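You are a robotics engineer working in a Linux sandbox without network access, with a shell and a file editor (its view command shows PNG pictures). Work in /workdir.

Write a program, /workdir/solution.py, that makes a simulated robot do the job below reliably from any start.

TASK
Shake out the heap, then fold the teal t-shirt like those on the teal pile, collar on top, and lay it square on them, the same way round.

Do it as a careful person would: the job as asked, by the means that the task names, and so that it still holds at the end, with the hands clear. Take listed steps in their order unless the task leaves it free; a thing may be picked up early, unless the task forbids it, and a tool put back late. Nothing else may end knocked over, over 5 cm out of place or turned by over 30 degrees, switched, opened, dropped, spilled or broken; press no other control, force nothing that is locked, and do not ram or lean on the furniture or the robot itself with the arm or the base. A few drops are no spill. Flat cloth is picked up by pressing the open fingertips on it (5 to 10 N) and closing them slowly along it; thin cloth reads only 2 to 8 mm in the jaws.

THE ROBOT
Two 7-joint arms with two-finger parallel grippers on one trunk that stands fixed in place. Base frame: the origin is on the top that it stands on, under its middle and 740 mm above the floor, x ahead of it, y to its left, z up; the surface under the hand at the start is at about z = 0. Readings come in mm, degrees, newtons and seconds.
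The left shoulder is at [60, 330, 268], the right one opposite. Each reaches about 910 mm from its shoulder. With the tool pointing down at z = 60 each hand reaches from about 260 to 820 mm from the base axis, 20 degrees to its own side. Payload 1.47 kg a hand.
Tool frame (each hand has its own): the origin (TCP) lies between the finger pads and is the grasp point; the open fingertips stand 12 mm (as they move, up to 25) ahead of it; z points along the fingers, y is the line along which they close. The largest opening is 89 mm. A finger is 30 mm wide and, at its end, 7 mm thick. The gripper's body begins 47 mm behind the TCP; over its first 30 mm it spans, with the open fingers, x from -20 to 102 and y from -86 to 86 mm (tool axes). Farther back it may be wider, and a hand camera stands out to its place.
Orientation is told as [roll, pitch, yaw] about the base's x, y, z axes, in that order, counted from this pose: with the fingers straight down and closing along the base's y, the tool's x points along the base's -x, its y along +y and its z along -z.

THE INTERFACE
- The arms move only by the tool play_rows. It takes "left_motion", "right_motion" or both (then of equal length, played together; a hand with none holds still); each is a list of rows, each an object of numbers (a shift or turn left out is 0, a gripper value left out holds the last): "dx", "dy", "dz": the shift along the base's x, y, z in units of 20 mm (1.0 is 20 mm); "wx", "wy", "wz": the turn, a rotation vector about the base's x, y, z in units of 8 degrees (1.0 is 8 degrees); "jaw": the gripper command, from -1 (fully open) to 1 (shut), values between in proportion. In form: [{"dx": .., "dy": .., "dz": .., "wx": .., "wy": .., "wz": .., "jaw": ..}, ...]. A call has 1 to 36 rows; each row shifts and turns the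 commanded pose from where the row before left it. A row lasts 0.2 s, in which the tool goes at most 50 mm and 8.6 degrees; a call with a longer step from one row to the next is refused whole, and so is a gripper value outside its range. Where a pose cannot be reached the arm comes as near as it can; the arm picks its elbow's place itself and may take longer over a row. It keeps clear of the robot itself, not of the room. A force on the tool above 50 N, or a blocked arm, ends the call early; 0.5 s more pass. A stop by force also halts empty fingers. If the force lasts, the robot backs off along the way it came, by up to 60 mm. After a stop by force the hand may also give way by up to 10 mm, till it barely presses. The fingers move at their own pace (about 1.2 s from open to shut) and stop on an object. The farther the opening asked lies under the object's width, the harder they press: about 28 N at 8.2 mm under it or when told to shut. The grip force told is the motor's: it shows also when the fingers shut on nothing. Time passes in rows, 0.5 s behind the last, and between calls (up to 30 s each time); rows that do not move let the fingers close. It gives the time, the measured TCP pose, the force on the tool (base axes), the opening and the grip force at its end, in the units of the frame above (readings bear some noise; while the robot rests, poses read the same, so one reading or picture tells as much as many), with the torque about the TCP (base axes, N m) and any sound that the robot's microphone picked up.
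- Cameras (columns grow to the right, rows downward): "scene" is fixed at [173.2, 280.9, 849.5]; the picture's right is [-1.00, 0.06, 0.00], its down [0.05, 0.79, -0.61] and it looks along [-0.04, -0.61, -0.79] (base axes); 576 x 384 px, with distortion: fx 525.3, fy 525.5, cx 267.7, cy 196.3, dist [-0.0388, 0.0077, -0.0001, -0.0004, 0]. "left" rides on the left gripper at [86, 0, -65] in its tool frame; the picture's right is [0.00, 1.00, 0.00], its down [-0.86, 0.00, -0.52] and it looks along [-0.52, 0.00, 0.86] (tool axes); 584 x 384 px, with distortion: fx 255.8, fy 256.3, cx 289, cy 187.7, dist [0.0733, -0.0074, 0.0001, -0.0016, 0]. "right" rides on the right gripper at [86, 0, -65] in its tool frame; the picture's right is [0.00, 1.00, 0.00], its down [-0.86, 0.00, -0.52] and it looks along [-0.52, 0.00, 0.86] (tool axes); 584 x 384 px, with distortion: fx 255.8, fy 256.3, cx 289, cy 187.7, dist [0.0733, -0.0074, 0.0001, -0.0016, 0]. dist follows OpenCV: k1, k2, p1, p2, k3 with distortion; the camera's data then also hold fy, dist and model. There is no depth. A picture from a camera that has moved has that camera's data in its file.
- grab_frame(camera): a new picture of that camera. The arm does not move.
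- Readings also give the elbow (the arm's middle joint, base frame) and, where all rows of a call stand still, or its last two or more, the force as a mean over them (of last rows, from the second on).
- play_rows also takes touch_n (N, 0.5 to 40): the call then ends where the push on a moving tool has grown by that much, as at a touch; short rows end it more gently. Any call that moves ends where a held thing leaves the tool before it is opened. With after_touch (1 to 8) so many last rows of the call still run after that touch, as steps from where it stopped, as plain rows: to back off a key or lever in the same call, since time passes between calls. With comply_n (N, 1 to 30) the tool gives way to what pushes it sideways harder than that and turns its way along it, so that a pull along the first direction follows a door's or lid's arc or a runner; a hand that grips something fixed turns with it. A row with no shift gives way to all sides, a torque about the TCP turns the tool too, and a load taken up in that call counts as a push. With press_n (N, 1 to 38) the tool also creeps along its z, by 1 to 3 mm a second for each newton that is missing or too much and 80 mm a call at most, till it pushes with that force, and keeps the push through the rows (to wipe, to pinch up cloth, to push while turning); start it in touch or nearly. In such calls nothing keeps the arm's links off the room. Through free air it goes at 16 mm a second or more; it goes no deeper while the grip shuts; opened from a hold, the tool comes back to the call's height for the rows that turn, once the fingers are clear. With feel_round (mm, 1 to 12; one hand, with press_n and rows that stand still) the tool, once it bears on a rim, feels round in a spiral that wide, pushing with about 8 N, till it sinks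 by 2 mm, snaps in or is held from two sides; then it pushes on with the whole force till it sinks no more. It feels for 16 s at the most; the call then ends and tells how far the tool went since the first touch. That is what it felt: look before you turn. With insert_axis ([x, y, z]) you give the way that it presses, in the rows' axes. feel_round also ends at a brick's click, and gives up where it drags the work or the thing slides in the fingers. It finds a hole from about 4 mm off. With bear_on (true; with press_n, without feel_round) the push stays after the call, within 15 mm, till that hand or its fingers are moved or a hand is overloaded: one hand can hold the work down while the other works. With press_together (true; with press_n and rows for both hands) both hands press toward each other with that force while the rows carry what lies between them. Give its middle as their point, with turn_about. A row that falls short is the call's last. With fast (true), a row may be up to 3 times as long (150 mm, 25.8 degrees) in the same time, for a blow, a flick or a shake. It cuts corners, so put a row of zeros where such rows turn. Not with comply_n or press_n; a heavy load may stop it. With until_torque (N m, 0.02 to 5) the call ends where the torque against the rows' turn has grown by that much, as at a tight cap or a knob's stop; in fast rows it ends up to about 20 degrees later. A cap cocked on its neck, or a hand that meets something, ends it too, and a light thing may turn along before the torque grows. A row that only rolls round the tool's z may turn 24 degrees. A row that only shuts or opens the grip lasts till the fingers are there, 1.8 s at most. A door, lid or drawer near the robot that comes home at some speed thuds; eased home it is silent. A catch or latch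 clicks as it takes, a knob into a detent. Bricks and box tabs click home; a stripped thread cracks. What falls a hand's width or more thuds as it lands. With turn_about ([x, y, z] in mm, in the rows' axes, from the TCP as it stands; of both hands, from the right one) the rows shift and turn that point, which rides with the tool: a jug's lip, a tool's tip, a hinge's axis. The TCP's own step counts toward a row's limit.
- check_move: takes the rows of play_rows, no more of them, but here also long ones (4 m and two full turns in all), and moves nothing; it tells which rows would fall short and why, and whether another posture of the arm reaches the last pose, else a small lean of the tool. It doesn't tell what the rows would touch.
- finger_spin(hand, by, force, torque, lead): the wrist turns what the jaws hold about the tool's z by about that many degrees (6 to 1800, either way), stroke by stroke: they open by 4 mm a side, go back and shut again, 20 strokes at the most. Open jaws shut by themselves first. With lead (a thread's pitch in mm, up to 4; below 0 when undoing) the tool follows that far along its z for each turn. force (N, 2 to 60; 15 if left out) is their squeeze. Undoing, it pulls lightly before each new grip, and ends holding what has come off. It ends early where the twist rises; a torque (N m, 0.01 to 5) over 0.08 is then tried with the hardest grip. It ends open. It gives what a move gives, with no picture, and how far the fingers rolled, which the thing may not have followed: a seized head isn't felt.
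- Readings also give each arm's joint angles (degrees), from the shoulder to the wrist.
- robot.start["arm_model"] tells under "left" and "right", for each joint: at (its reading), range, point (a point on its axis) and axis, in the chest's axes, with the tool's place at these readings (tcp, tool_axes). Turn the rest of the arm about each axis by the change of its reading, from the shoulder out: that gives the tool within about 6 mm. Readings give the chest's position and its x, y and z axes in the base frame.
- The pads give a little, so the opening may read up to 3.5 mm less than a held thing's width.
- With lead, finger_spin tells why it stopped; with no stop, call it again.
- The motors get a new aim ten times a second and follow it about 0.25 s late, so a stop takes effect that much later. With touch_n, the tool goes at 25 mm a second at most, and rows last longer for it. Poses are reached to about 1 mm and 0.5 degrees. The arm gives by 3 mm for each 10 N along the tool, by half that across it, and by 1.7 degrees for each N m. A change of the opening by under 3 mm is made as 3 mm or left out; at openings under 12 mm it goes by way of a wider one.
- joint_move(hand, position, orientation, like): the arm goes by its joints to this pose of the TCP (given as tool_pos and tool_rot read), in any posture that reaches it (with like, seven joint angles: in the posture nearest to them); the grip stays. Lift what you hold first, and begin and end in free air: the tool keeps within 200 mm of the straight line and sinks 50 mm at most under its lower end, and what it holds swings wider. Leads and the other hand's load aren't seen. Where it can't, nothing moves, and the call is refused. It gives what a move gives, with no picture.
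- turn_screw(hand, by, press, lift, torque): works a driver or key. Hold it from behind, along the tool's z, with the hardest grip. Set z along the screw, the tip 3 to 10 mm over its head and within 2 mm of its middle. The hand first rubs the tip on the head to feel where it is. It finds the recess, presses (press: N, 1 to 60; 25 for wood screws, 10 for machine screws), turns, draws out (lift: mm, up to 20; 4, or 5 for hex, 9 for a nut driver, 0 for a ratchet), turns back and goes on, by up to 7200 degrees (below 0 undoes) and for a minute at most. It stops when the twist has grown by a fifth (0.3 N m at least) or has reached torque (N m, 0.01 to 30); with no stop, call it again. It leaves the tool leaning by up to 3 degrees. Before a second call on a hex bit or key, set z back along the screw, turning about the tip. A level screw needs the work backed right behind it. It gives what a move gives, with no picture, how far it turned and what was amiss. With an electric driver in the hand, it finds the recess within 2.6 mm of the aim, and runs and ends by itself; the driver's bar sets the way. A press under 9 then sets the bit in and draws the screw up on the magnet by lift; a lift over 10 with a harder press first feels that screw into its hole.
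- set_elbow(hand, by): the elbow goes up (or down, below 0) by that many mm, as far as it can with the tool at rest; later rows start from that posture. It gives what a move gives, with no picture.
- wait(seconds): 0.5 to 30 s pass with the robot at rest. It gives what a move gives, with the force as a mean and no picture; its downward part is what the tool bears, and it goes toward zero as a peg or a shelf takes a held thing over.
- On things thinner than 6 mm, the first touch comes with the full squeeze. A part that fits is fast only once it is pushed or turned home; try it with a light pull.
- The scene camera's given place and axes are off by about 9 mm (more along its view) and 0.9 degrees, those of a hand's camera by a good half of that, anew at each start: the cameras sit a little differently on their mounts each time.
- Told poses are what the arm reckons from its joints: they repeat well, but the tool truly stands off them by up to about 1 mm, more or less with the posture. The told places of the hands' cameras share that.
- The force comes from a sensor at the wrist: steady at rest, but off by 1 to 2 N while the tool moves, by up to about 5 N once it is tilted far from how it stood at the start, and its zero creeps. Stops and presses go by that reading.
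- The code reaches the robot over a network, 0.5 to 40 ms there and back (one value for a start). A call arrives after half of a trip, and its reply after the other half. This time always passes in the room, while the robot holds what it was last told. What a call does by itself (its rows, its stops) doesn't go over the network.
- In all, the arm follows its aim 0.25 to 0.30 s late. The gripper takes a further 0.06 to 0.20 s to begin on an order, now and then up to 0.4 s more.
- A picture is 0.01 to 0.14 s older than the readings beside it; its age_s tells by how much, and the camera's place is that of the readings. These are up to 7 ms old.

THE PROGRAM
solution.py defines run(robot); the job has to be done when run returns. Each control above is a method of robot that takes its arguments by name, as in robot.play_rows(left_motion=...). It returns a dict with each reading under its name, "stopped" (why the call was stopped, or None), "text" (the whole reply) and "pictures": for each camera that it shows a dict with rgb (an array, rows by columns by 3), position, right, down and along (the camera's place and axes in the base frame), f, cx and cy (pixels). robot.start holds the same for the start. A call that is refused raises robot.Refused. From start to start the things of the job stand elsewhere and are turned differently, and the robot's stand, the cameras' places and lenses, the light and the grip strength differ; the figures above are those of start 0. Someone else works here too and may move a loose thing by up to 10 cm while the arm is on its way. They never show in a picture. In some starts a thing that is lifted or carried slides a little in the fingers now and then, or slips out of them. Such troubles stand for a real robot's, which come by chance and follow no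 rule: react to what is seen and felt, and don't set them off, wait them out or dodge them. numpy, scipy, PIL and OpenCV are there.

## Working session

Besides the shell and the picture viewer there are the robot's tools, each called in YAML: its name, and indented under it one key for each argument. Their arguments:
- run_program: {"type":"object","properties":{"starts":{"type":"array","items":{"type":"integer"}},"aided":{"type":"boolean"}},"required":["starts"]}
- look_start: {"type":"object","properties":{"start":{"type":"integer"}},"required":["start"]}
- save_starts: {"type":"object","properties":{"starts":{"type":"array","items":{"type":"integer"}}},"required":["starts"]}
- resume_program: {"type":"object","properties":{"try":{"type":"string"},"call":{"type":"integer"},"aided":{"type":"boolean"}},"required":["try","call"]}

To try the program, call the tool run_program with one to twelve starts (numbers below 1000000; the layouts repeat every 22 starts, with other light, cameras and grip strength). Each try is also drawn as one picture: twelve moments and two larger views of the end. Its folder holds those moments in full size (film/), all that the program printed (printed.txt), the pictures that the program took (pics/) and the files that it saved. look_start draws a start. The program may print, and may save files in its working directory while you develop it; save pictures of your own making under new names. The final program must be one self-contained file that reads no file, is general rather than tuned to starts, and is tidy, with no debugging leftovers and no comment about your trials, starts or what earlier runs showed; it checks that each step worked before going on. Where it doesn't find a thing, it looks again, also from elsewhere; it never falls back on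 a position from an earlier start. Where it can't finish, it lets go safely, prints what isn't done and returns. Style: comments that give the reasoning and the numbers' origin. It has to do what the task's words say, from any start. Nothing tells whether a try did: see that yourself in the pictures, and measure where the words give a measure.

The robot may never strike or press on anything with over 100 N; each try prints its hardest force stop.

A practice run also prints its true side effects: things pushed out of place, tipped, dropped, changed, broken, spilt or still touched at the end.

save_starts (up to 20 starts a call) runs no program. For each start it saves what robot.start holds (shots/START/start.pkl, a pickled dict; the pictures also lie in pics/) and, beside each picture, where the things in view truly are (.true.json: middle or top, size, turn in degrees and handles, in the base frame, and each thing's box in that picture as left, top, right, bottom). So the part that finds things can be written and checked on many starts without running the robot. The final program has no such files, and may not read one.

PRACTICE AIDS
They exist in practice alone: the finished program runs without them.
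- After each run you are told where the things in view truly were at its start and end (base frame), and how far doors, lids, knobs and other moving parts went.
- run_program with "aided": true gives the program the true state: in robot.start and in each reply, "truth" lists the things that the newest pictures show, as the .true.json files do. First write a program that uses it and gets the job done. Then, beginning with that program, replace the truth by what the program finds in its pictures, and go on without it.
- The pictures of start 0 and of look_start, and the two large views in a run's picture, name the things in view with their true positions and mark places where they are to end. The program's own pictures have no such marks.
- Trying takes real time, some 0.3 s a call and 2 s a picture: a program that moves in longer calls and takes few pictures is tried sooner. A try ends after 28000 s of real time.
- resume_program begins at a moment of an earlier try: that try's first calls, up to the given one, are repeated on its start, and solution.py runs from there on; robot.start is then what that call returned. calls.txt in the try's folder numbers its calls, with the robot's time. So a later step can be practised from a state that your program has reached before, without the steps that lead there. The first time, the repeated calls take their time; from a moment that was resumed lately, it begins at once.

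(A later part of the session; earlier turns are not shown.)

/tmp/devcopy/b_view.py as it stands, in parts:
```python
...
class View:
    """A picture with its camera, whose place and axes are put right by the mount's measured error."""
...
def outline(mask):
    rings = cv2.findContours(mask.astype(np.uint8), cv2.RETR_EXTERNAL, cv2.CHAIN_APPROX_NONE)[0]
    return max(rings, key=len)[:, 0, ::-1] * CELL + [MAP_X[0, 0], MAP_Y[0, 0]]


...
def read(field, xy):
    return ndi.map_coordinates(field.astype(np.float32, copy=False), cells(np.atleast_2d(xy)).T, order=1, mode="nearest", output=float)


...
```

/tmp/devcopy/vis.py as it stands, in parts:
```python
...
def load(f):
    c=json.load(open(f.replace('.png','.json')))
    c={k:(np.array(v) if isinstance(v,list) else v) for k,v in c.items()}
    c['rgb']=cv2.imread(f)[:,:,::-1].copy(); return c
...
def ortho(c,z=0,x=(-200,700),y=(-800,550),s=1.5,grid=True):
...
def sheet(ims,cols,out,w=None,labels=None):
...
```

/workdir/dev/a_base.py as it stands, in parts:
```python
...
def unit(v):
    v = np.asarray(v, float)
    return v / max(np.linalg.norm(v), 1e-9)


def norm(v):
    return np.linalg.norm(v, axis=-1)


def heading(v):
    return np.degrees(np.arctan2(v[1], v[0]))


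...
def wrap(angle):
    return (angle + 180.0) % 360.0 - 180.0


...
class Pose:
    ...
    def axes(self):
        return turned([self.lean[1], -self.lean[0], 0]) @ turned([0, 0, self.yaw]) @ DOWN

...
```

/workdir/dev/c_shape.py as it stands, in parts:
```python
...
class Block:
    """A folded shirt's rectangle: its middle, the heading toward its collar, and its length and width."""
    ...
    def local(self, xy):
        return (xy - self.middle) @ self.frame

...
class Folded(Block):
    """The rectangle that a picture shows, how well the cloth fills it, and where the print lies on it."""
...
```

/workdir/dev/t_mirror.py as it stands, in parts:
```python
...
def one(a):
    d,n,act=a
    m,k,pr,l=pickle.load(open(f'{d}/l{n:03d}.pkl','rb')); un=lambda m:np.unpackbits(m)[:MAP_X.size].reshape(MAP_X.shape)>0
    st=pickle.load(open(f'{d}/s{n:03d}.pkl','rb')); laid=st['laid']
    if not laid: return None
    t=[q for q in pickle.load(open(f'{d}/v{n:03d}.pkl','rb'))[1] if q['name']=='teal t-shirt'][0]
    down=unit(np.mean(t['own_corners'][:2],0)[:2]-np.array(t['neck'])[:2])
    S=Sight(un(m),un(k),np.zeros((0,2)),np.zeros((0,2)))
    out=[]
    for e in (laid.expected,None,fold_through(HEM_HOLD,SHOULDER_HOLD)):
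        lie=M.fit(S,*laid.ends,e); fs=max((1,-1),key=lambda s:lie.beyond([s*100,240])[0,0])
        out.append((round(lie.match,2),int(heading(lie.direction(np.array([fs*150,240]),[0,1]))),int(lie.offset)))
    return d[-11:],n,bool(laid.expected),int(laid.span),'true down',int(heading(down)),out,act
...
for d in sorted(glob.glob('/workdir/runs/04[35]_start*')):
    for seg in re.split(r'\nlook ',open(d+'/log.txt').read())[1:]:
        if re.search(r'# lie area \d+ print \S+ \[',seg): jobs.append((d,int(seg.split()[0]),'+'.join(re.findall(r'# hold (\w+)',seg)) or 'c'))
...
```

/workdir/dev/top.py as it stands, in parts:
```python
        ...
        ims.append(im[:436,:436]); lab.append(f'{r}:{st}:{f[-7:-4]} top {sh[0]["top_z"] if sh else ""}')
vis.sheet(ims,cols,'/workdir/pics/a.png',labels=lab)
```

```bash
cd /workdir/dev; python3 - <<'E'
import pickle
R=pickle.load(open('/tmp/mirror.pkl','rb'))
w=lambda a:(a+180)%360-180
for r in R:
    if r[2] and r[6][1][0]>max(r[6][0][0]+.012,.85): print(r[0],r[1],r[3],r[5],[(float(a),b,c) for a,b,c in r[6][:2]],r[7],'WRONG' if abs(w(r[6][1][1]-r[5]))>45 else '')
print()
for r in R:
    if not r[2] and abs(r[6][0][1])<40 and r[6][0][0]>.75: print(r[0],r[1],r[3],r[5],[(float(a),b,c) for a,b,c in r[6][:1]],r[7],'WRONG' if abs(w(r[6][0][1]-r[5]))>45 else '')
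E
```

```text
/043_start0 17 338 66 [(0.84, -76, 57), (0.86, 76, 66)] flip 
/043_start0 18 432 94 [(0.73, -75, 0), (0.93, 119, 66)] c 
/043_start0 20 423 80 [(0.91, -60, 37), (0.96, 90, 48)] c 
045_start17 22 385 100 [(0.83, -62, 100), (0.91, 110, 122)] side 
045_start17 23 423 91 [(0.9, -56, 78), (0.95, 104, 93)] flip 
045_start17 24 421 94 [(0.87, -41, 72), (0.94, 108, 89)] c 
045_start21 30 381 105 [(0.84, -34, 104), (0.87, 114, 128)] c 

/043_start0 16 286 26 [(0.84, 25, 173)] shoulder 
/043_start1 14 405 0 [(0.96, -5, 57)] hem 
043_start10 14 437 -3 [(0.93, -4, 81)] hem 
043_start10 28 427 -79 [(0.86, 6, 1)] hem WRONG
043_start10 29 390 -93 [(0.87, 4, 26)] hem WRONG
043_start12 17 487 8 [(0.87, 7, 44)] hem 
043_start12 25 389 -13 [(0.92, -1, 49)] hem 
043_start18 14 438 -3 [(0.84, 0, 26)] hem 
043_start18 27 494 13 [(0.86, 10, 65)] hem 
043_start19 15 425 -2 [(0.81, 6, 60)] hem 
/043_start2 15 483 4 [(0.85, 14, 79)] hem 
/043_start2 16 272 -174 [(0.81, 0, 182)] shoulder WRONG
043_start21 24 488 10 [(0.89, 8, 56)] hem 
/043_start5 14 417 5 [(0.93, 3, 67)] hem 
/043_start7 14 407 4 [(0.9, 4, 62)] hem 
/043_start9 20 512 2 [(0.88, 2, 67)] hem 
045_start11 14 399 -2 [(0.89, 5, 70)] hem 
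045_start13 15 474 11 [(0.86, 14, 73)] hem 
045_start13 16 304 -175 [(0.88, -1, 172)] shoulder WRONG
045_start14 14 488 -10 [(0.85, -4, 51)] hem 
045_start15 15 476 -4 [(0.79, 15, 72)] hem 
045_start15 25 442 107 [(0.83, -11, 19)] c WRONG
045_start15 26 512 0 [(0.93, -3, 82)] hem 
045_start16 21 404 -104 [(0.88, 7, 53)] c WRONG
045_start17 15 347 -72 [(0.89, -7, 6)] c WRONG
045_start17 20 482 -98 [(0.84, 19, 18)] hem WRONG
045_start17 21 288 -22 [(0.87, -17, 150)] shoulder 
045_start17 26 363 -30 [(0.9, -16, 120)] c 
/045_start2 15 482 2 [(0.78, 9, 38)] hem 
/045_start2 16 267 -175 [(0.82, 1, 183)] shoulder WRONG
045_start20 14 422 -4 [(0.9, -4, 37)] hem 
045_start20 30 522 4 [(0.84, 0, 33)] hem 
045_start21 14 453 20 [(0.92, 11, 60)] hem 
045_start21 28 444 -110 [(0.88, 11, 28)] hem WRONG
045_start21 29 287 -23 [(0.82, -8, 183)] shoulder 
045_start21 31 333 107 [(0.87, 8, 64)] c WRONG
045_start21 32 344 -35 [(0.91, -18, 95)] c 
045_start21 35 506 -3 [(0.89, -1, 47)] hem 
/045_start4 17 513 0 [(0.84, -2, 42)] hem 
/045_start6 15 475 -1 [(0.85, 9, 64)] hem 
/045_start6 16 259 -172 [(0.81, -1, 193)] shoulder WRONG
```

```bash
cd /workdir/dev; cat > strips.py <<'E'
import sys,glob,re,pickle,cv2,numpy as np,vis
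from e_job import *
ims=[];lab=[]
for run in sys.argv[1].split(','):
  for d in sorted(glob.glob(f'/workdir/runs/{run}_start*'),key=lambda d:int(d.split('start')[1])):
    for seg in re.split(r'\nlook ',open(d+'/log.txt').read())[1:]:
        m=re.search(r'# block <\[ *([-\d.]+) +([-\d.]+)\] (\S+) \[(.*?)\]> fill (\S+) out (\S+) gear \[(.*?)\]',seg)
        if not m: continue
        n=int(seg.split()[0]); x,y=float(m.group(1)),float(m.group(2))
        c,t,mt=pickle.load(open(f'{d}/v{n:03d}.pkl','rb')); V=View(c,mt); c=dict(c,position=V.at,right=V.axes[0],down=V.axes[1],along=V.axes[2])
        im=vis.ortho(c,8,(x-135,x+135),(y-265,y+265),1.25,False)[:216,:424]; im=np.clip(255*(im/max(60,np.percentile(im,40)*1.6))**1.2,0,255).astype(np.uint8)
        ims.append(im); lab.append(f"{d.split('/')[-1].replace('_start',':')}:{n} {m.group(4)} f{m.group(5)} g{m.group(7)}")
while len(ims)%4: ims.append(np.zeros_like(ims[0])); lab.append('')
vis.sheet(ims,4,'/workdir/pics/a.png',labels=lab)
E
python3 strips.py 043,045
```

```text
(no output)
```

View /workdir/pics/a.png

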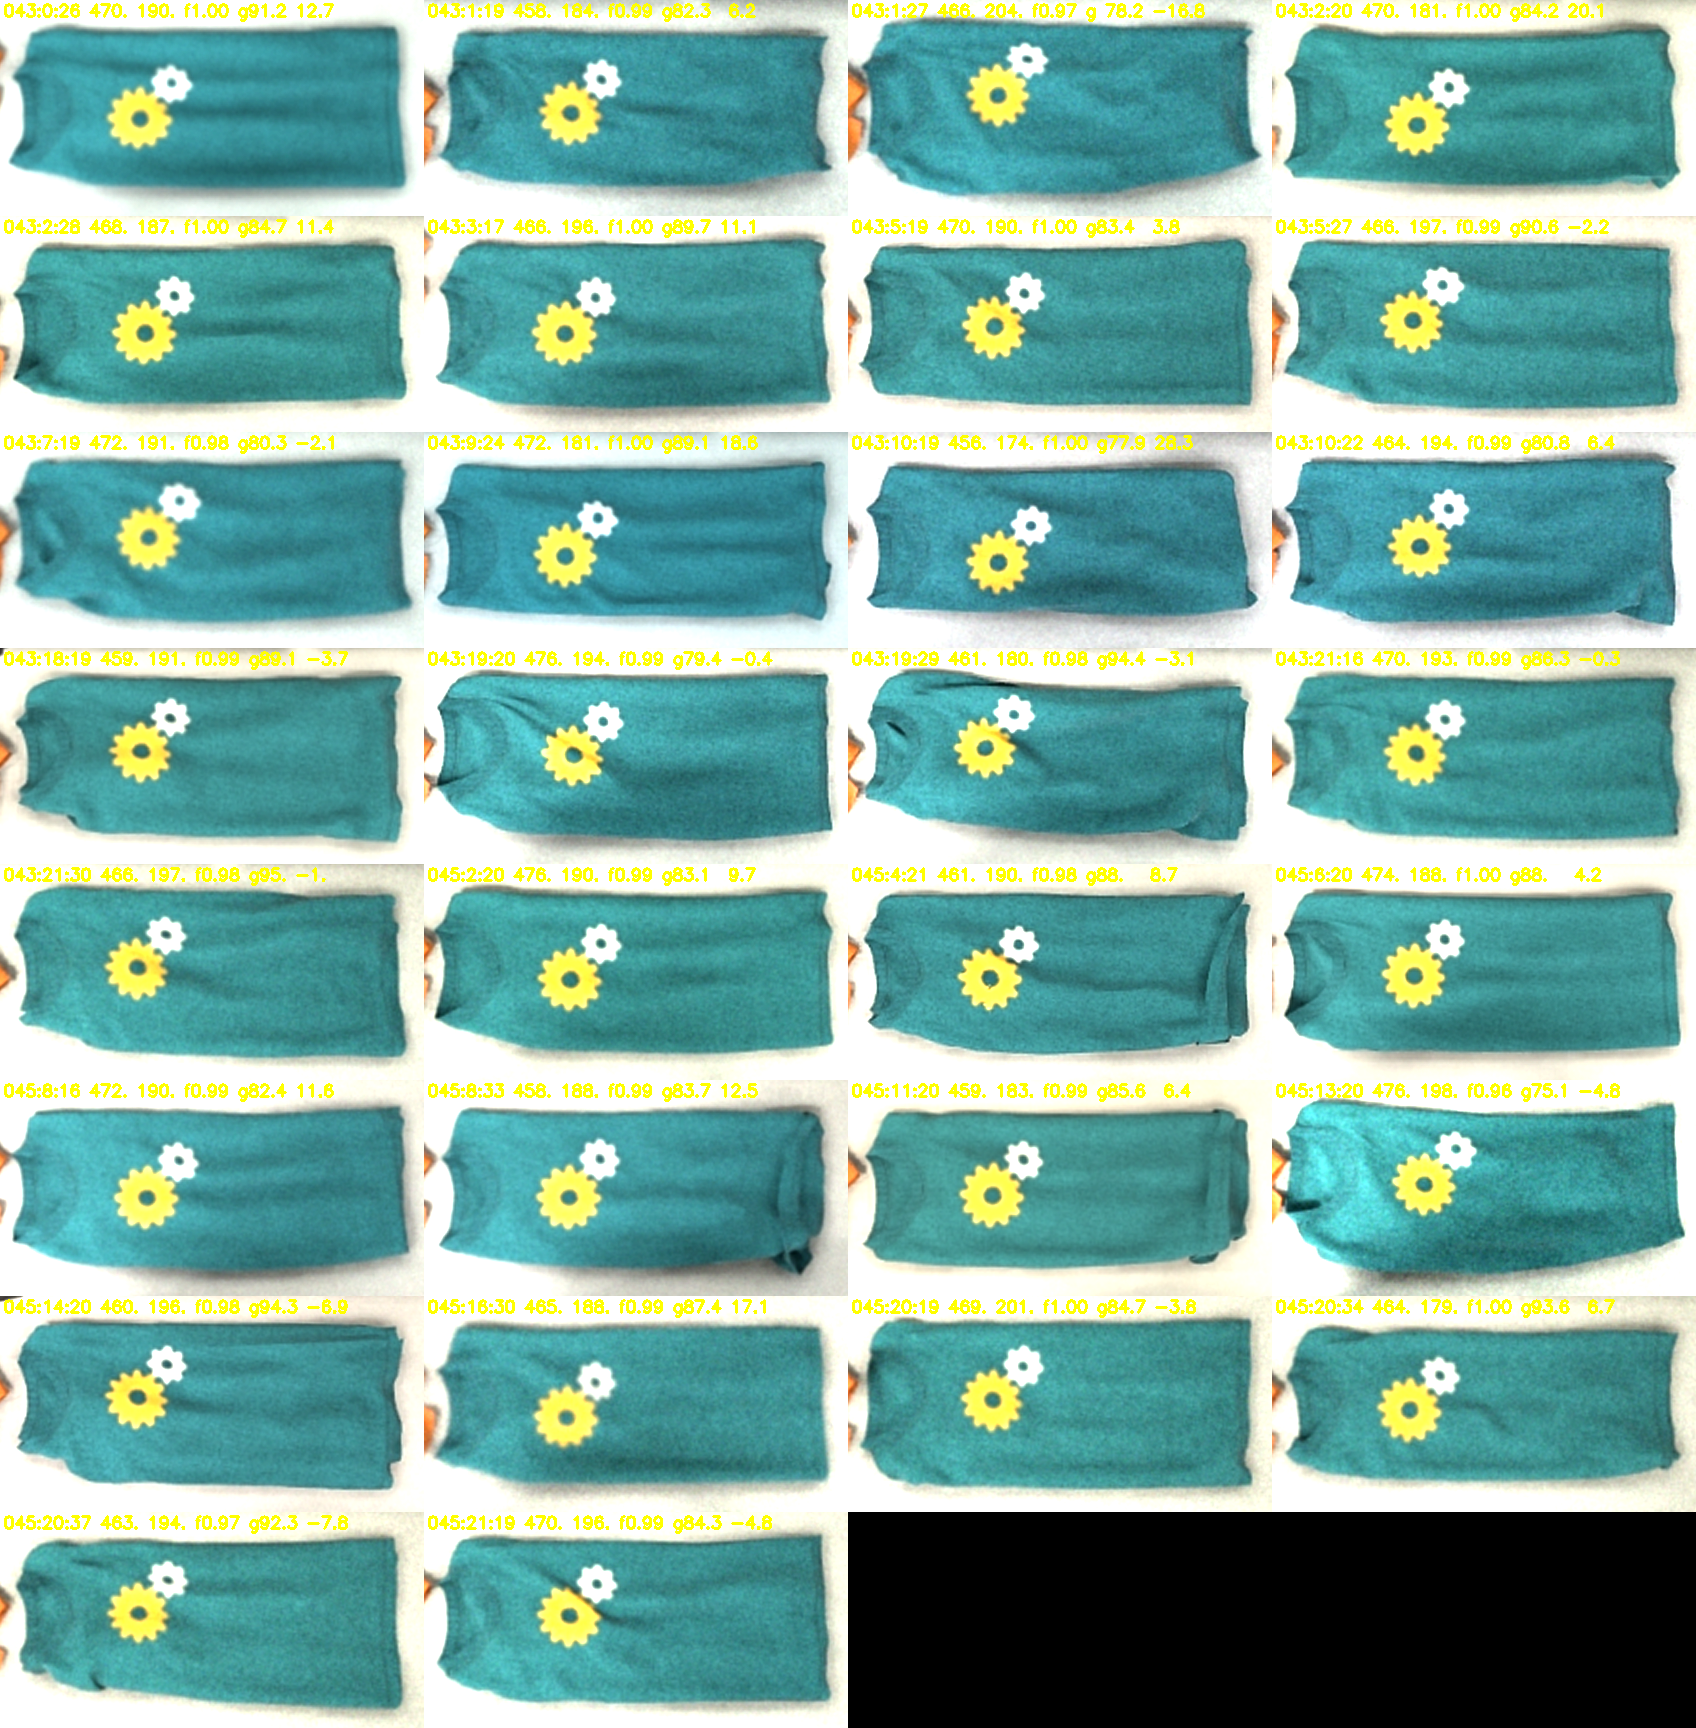

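```bash
cd /workdir/dev; cat > t_neck.py <<'E'
import sys,glob,re,pickle,numpy as np
from e_job import *
np.set_printoptions(suppress=True,precision=0,legacy='1.25')
def box(t,toward):
    c=np.array(t['corners'])[:,:2]; e=[c[1]-c[0],c[2]-c[1]]; i=int(abs(unit(e[1])@toward)>abs(unit(e[0])@toward))
    a=unit(e[i])*np.sign(e[i]@toward); return Block(c.mean(0),heading(a),[norm(e[i]),norm(e[1-i])])
for run in sys.argv[1].split(','):
  for d in sorted(glob.glob(f'/workdir/runs/{run}_start*'),key=lambda d:int(d.split('start')[1])):
    segs=re.split(r'\nlook ',open(d+'/log.txt').read())[1:]; want=False
    for i,seg in enumerate(segs):
        n=int(seg.split()[0]); T=pickle.load(open(f'{d}/v{n:03d}.pkl','rb'))[1]
        if not T: continue
        t=[q for q in T if q['name']=='teal t-shirt']
        m=re.search(r'# block <\[ *([-\d.]+) +([-\d.]+)\] (\S+) \[(.*?)\]> fill (\S+) out (\S+) gear \[(.*?)\]',seg)
        if m:
            b=box(t[0],way(90)); print(d.split('/')[-1],n,'strip',b.size,'neck',b.local(np.array(t[0]['neck'][:2])),'top',t[0]['top_z'],'| seen',m.group(4),m.group(5),m.group(7)); want=True
        if '# stack' in seg and want or '# home' in seg:
            want=False; pl=sorted([q for q in T if q['name'].startswith('folded')],key=lambda q:-q['centre'][2])[0]
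            P=Block(pl['centre'][:2],pl['yaw']+90,[222,197]); b=box(t[0],way(P.heading))
            print('       ','home ' if '# home' in seg else 'stack',b.size,'neck',b.local(np.array(t[0]['neck'][:2])),'top',t[0]['top_z'],'on pile',P.local(b.middle),round(wrap(b.heading-P.heading),1),'neck on pile',P.local(np.array(t[0]['neck'][:2])),{k:v for k,v in t[0].items() if k in('size',)})
E
python3 t_neck.py 043,045; python3 - <<'E'
import pickle
T=pickle.load(open('/workdir/runs/045_start2/v027.pkl','rb'))[1]
for t in T: print(t)
E
```

```text
043_start0 26 strip [492. 202.] neck [230.  38.] top 27.0 | seen 470. 190. 1.00 91.2 12.7
        stack [223. 193.] neck [108.  13.] top 74.0 on pile [-1.  3.] 0.8 neck on pile [107.  17.] {}
        home  [223. 194.] neck [109.  19.] top 74.0 on pile [-3.  2.] -3.3 neck on pile [106.  15.] {}
043_start1 19 strip [483. 165.] neck [234.  32.] top 33.0 | seen 458. 184. 0.99 82.3  6.2
043_start1 27 strip [490. 154.] neck [243.  29.] top 34.0 | seen 466. 204. 0.97  78.2 -16.8
        stack [216. 214.] neck [119.  11.] top 83.0 on pile [18. -6.] 0.5 neck on pile [137.   6.] {}
043_start2 20 strip [460. 192.] neck [234.  20.] top 26.0 | seen 470. 181. 1.00 84.2 20.1
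043_start2 28 strip [480. 193.] neck [235.  41.] top 39.0 | seen 468. 187. 1.00 84.7 11.4
043_start3 17 strip [487. 195.] neck [230.  36.] top 28.0 | seen 466. 196. 1.00 89.7 11.1
        stack [217. 193.] neck [109.  22.] top 82.0 on pile [-2.  2.] -5.7 neck on pile [108.  12.] {}
        home  [217. 194.] neck [110.  21.] top 82.0 on pile [-5.  2.] -6.3 neck on pile [107.  11.] {}
043_start5 19 strip [465. 196.] neck [240.  10.] top 27.0 | seen 470. 190. 1.00 83.4  3.8
043_start5 27 strip [492. 192.] neck [230.  35.] top 30.0 | seen 466. 197. 0.99 90.6 -2.2
043_start7 19 strip [492. 186.] neck [241.  37.] top 33.0 | seen 472. 191. 0.98 80.3 -2.1
043_start9 24 strip [483. 190.] neck [230.  33.] top 29.0 | seen 472. 181. 1.00 89.1 18.6
043_start10 19 strip [484. 159.] neck [224.  25.] top 39.0 | seen 456. 174. 1.00 77.9 28.3
043_start10 22 strip [476. 199.] neck [229.  37.] top 28.0 | seen 464. 194. 0.99 80.8  6.4
043_start18 19 strip [475. 205.] neck [226.  39.] top 32.0 | seen 459. 191. 0.99 89.1 -3.7
043_start19 20 strip [484. 195.] neck [245.  25.] top 25.0 | seen 476. 194. 0.99 79.4 -0.4
043_start19 29 strip [435. 188.] neck [227.  29.] top 36.0 | seen 461. 180. 0.98 94.4 -3.1
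043_start21 16 strip [488. 195.] neck [238.  37.] top 29.0 | seen 470. 193. 0.99 86.3 -0.3
043_start21 30 strip [483. 194.] neck [228.  43.] top 30.0 | seen 466. 197. 0.98 95. -1.
045_start2 20 strip [492. 190.] neck [241.  32.] top 26.0 | seen 476. 190. 0.99 83.1  9.7
        stack [217. 198.] neck [121.  15.] top 78.0 on pile [-3.  1.] -1.7 neck on pile [118.  12.] {}
        home  [220. 198.] neck [122.  18.] top 77.0 on pile [-7.  1.] -4.4 neck on pile [117.  10.] {}
045_start4 21 strip [475. 156.] neck [229.  29.] top 37.0 | seen 461. 190. 0.98 88.   8.7
        stack [212. 194.] neck [110.  21.] top 82.0 on pile [-2.  7.] -5.1 neck on pile [109.  18.] {}
        home  [224. 172.] neck [112.   9.] top 82.0 on pile [-5.  5.] 0.8 neck on pile [106.  16.] {}
045_start6 20 strip [470. 189.] neck [243.  19.] top 33.0 | seen 474. 188. 1.00 88.   4.2
        stack [220. 191.] neck [119.  -1.] top 76.0 on pile [1. 4.] -2.0 neck on pile [120.  -1.] {}
        home  [221. 191.] neck [119.   1.] top 76.0 on pile [-0.  5.] -3.2 neck on pile [119.  -1.] {}
045_start8 16 strip [496. 182.] neck [241.  32.] top 28.0 | seen 472. 190. 0.99 82.4 11.6
        stack [229. 194.] neck [116.  26.] top 74.0 on pile [1. 2.] -0.5 neck on pile [117.  27.] {}
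045_start8 33 strip [462. 183.] neck [223.  36.] top 41.0 | seen 458. 188. 0.99 83.7 12.5
        stack [204. 188.] neck [117.  19.] top 85.0 on pile [-16.   2.] 2.8 neck on pile [100.  27.] {}
        home  [207. 189.] neck [115.  28.] top 84.0 on pile [-20.   3.] -3.6 neck on pile [96. 24.] {}
045_start11 20 strip [457. 145.] neck [237.  12.] top 34.0 | seen 459. 183. 0.99 85.6  6.4
        stack [214. 194.] neck [108.  16.] top 81.0 on pile [0. 4.] -4.4 neck on pile [109.  11.] {}
        home  [221. 170.] neck [109.   4.] top 80.0 on pile [-2.  2.] 1.3 neck on pile [107.   9.] {}
045_start13 20 strip [454. 164.] neck [257. -17.] top 38.0 | seen 476. 198. 0.96 75.1 -4.8
        stack [221. 198.] neck [140.  -8.] top 88.0 on pile [-7.  2.] -4.8 neck on pile [132. -18.] {}
        home  [220. 198.] neck [141.  -8.] top 87.0 on pile [-7.  2.] -4.1 neck on pile [133. -16.] {}
045_start14 20 strip [474. 200.] neck [226.  41.] top 32.0 | seen 460. 196. 0.98 94.3 -6.9
{'name': 'teal t-shirt', 'centre': [72.0, -502.0, 53.0], 'corners': [[-34.0, -409.0, 58.0], [-26.0, -607.0, 50.0], [194.0, -601.0, 49.0], [183.0, -397.0, 48.0]], 'top_z': 77.0, 'own_corners': [[181.0, -464.0, 52.0], [185.0, -529.0, 45.0], [113.0, -449.0, 62.0], [105.0, -549.0, 51.0]], 'lies_open': 0.27, 'neck': [201.0, -482.0, 52.0]}
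{'name': 'folded teal t-shirt', 'centre': [86.0, -504.0, 31.0], 'size': [215.0, 244.0, 21.0], 'yaw': -84.0, 'tilt': 0, 'foot_top_z': [21.0, 41.0]}
{'name': 'folded teal t-shirt', 'centre': [96.0, -495.0, 10.0], 'size': [215.0, 244.0, 21.0], 'yaw': -88.0, 'tilt': 0, 'foot_top_z': [-2.0, 22.0]}
{'name': 'towel', 'centre': [286.0, 447.0, 19.0], 'corners': [[205.0, 395.0, 6.0], [308.0, 351.0, 6.0], [382.0, 513.0, 2.0], [323.0, 564.0, 1.0]], 'top_z': 64.0, 'own_corners': [[209.0, 471.0, 1.0], [263.0, 358.0, 13.0], [245.0, 424.0, 33.0], [323.0, 564.0, 1.0]], 'lies_open': 0.24}
{'name': 'box leaflet', 'centre': [535.0, 207.0, 133.0], 'size': [420.0, 193.0, 265.0], 'yaw': -90.0, 'tilt': 0, 'foot_top_z': [0.0, 265.0]}Traceback (most recent call last):
  File "/workdir/dev/t_neck.py", line 18, in <module>
    want=False; pl=sorted([q for q in T if q['name'].startswith('folded')],key=lambda q:-q['centre'][2])[0]
                   ~~~~~~~~~~~~~~~~~~~~~~~~~~~~~~~~~~~~~~~~~~~~~~~~~~~~~~~~~~~~~~~~~~~~~~~~~~~~~~~~~~~~~^^^
IndexError: list index out of range
```

```bash
cd /workdir/dev; cat > t_collar.py <<'E'
import sys,glob,re,pickle,numpy as np
from e_job import *
def collar(S,ring,tilt):
    ahead,aside=S.local(ring).T
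    end=(ahead>S.size[0]/2-55)&(np.abs(aside)<S.size[1]/2-10)
    def miss(u):
        rest=ahead[end]+np.interp(np.abs(aside[end]-u),[0,35,57,150],[17,13,0,46])
        if tilt: rest=rest-np.polyval(np.polyfit(aside[end],rest,1)*[tilt,0],aside[end])
        return np.abs(rest-np.median(rest)).mean()
    u=min(range(-60,61,2),key=miss); return u,round(miss(u),1)
E_=[]
for run in sys.argv[1].split(','):
  for d in sorted(glob.glob(f'/workdir/runs/{run}_start*'),key=lambda d:int(d.split('start')[1])):
    for seg in re.split(r'\nlook ',open(d+'/log.txt').read())[1:]:
        if '# block' not in seg: continue
        n=int(seg.split()[0]); c,T,mt=pickle.load(open(f'{d}/v{n:03d}.pkl','rb'))
        m,k,pr,l=pickle.load(open(f'{d}/l{n:03d}.pkl','rb')); mask=np.unpackbits(m)[:MAP_X.size].reshape(MAP_X.shape)>0
        S=Folded(mask,np.zeros((0,2)),90); t=[q for q in T if q['name']=='teal t-shirt'][0]
        tr=S.local(np.array(t['neck'][:2]))[1]; r=[collar(S,outline(mask),x) for x in (0,.7,1)]
        E_.append([a-tr for a,_ in r]); print(d.split('/')[-1],n,round(tr),[(a,float(b)) for a,b in r],round(S.filled,3),S.size.round())
print(np.mean(E_,0),np.std(E_,0))
E
python3 t_collar.py 043,045
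```

```text
043_start0 26 18 [(-34, 10.0), (-2, 9.7), (-4, 9.7)] 0.998 [470. 190.]
043_start1 19 13 [(-32, 6.9), (-34, 6.9), (-34, 6.9)] 0.991 [458. 184.]
043_start1 27 6 [(-50, 6.1), (-48, 6.1), (-48, 6.1)] 0.972 [466. 204.]
043_start2 20 14 [(16, 2.0), (16, 1.8), (16, 1.7)] 0.997 [470. 181.]
043_start2 28 23 [(20, 4.2), (24, 4.5), (24, 4.6)] 0.996 [468. 187.]
043_start3 17 16 [(8, 6.8), (4, 6.9), (2, 6.9)] 1.0 [466. 196.]
043_start5 19 1 [(-20, 7.4), (-14, 6.7), (-16, 6.7)] 0.997 [470. 190.]
043_start5 27 13 [(-6, 8.7), (-10, 8.0), (-12, 7.9)] 0.987 [466. 197.]
043_start7 19 9 [(-56, 8.4), (-44, 8.2), (-40, 8.2)] 0.981 [472. 191.]
043_start9 24 19 [(22, 3.4), (18, 3.7), (16, 3.9)] 0.998 [472. 181.]
043_start10 19 22 [(24, 1.7), (24, 1.3), (24, 1.2)] 0.997 [456. 174.]
043_start10 22 15 [(-46, 9.6), (-2, 9.2), (-4, 9.0)] 0.989 [464. 194.]
043_start18 19 18 [(-60, 9.5), (38, 8.8), (40, 8.9)] 0.985 [459. 191.]
043_start19 20 -8 [(-46, 7.0), (-34, 5.9), (-36, 5.7)] 0.991 [476. 194.]
043_start19 29 34 [(26, 6.6), (32, 6.2), (36, 6.3)] 0.98 [461. 180.]
043_start21 16 18 [(-48, 8.8), (-42, 8.5), (-40, 8.5)] 0.986 [470. 193.]
043_start21 30 23 [(-60, 9.4), (-8, 8.5), (-8, 8.3)] 0.985 [466. 197.]
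045_start2 20 3 [(-44, 8.7), (-32, 8.2), (-30, 8.0)] 0.995 [476. 190.]
045_start4 21 16 [(-58, 9.0), (36, 8.4), (-32, 8.5)] 0.977 [461. 190.]
045_start6 20 6 [(-20, 6.3), (-14, 5.9), (-12, 5.7)] 0.997 [474. 188.]
045_start8 16 13 [(-32, 7.7), (-30, 7.7), (-30, 7.7)] 0.989 [472. 190.]
045_start8 33 23 [(16, 4.2), (14, 4.1), (14, 4.4)] 0.988 [458. 188.]
045_start11 20 12 [(6, 3.3), (6, 3.3), (6, 3.3)] 0.99 [459. 183.]
045_start13 20 -14 [(-56, 4.6), (-48, 3.9), (-46, 3.7)] 0.961 [476. 198.]
045_start14 20 8 [(-50, 10.3), (-34, 8.8), (-32, 8.4)] 0.984 [460. 196.]
045_start16 30 17 [(6, 7.4), (2, 7.4), (2, 7.5)] 0.994 [465. 188.]
045_start20 19 7 [(-28, 4.6), (-36, 4.5), (-36, 4.4)] 0.996 [469. 201.]
045_start20 34 21 [(24, 5.8), (26, 5.6), (2, 5.7)] 0.997 [464. 179.]
045_start20 37 21 [(-60, 9.5), (34, 8.8), (42, 8.9)] 0.972 [463. 194.]
045_start21 19 11 [(-36, 8.1), (-34, 8.0), (-32, 8.0)] 0.992 [470. 196.]
[-35.72329656 -19.65662989 -22.18996322] [27.6870982  22.17049303 21.09419626]
```

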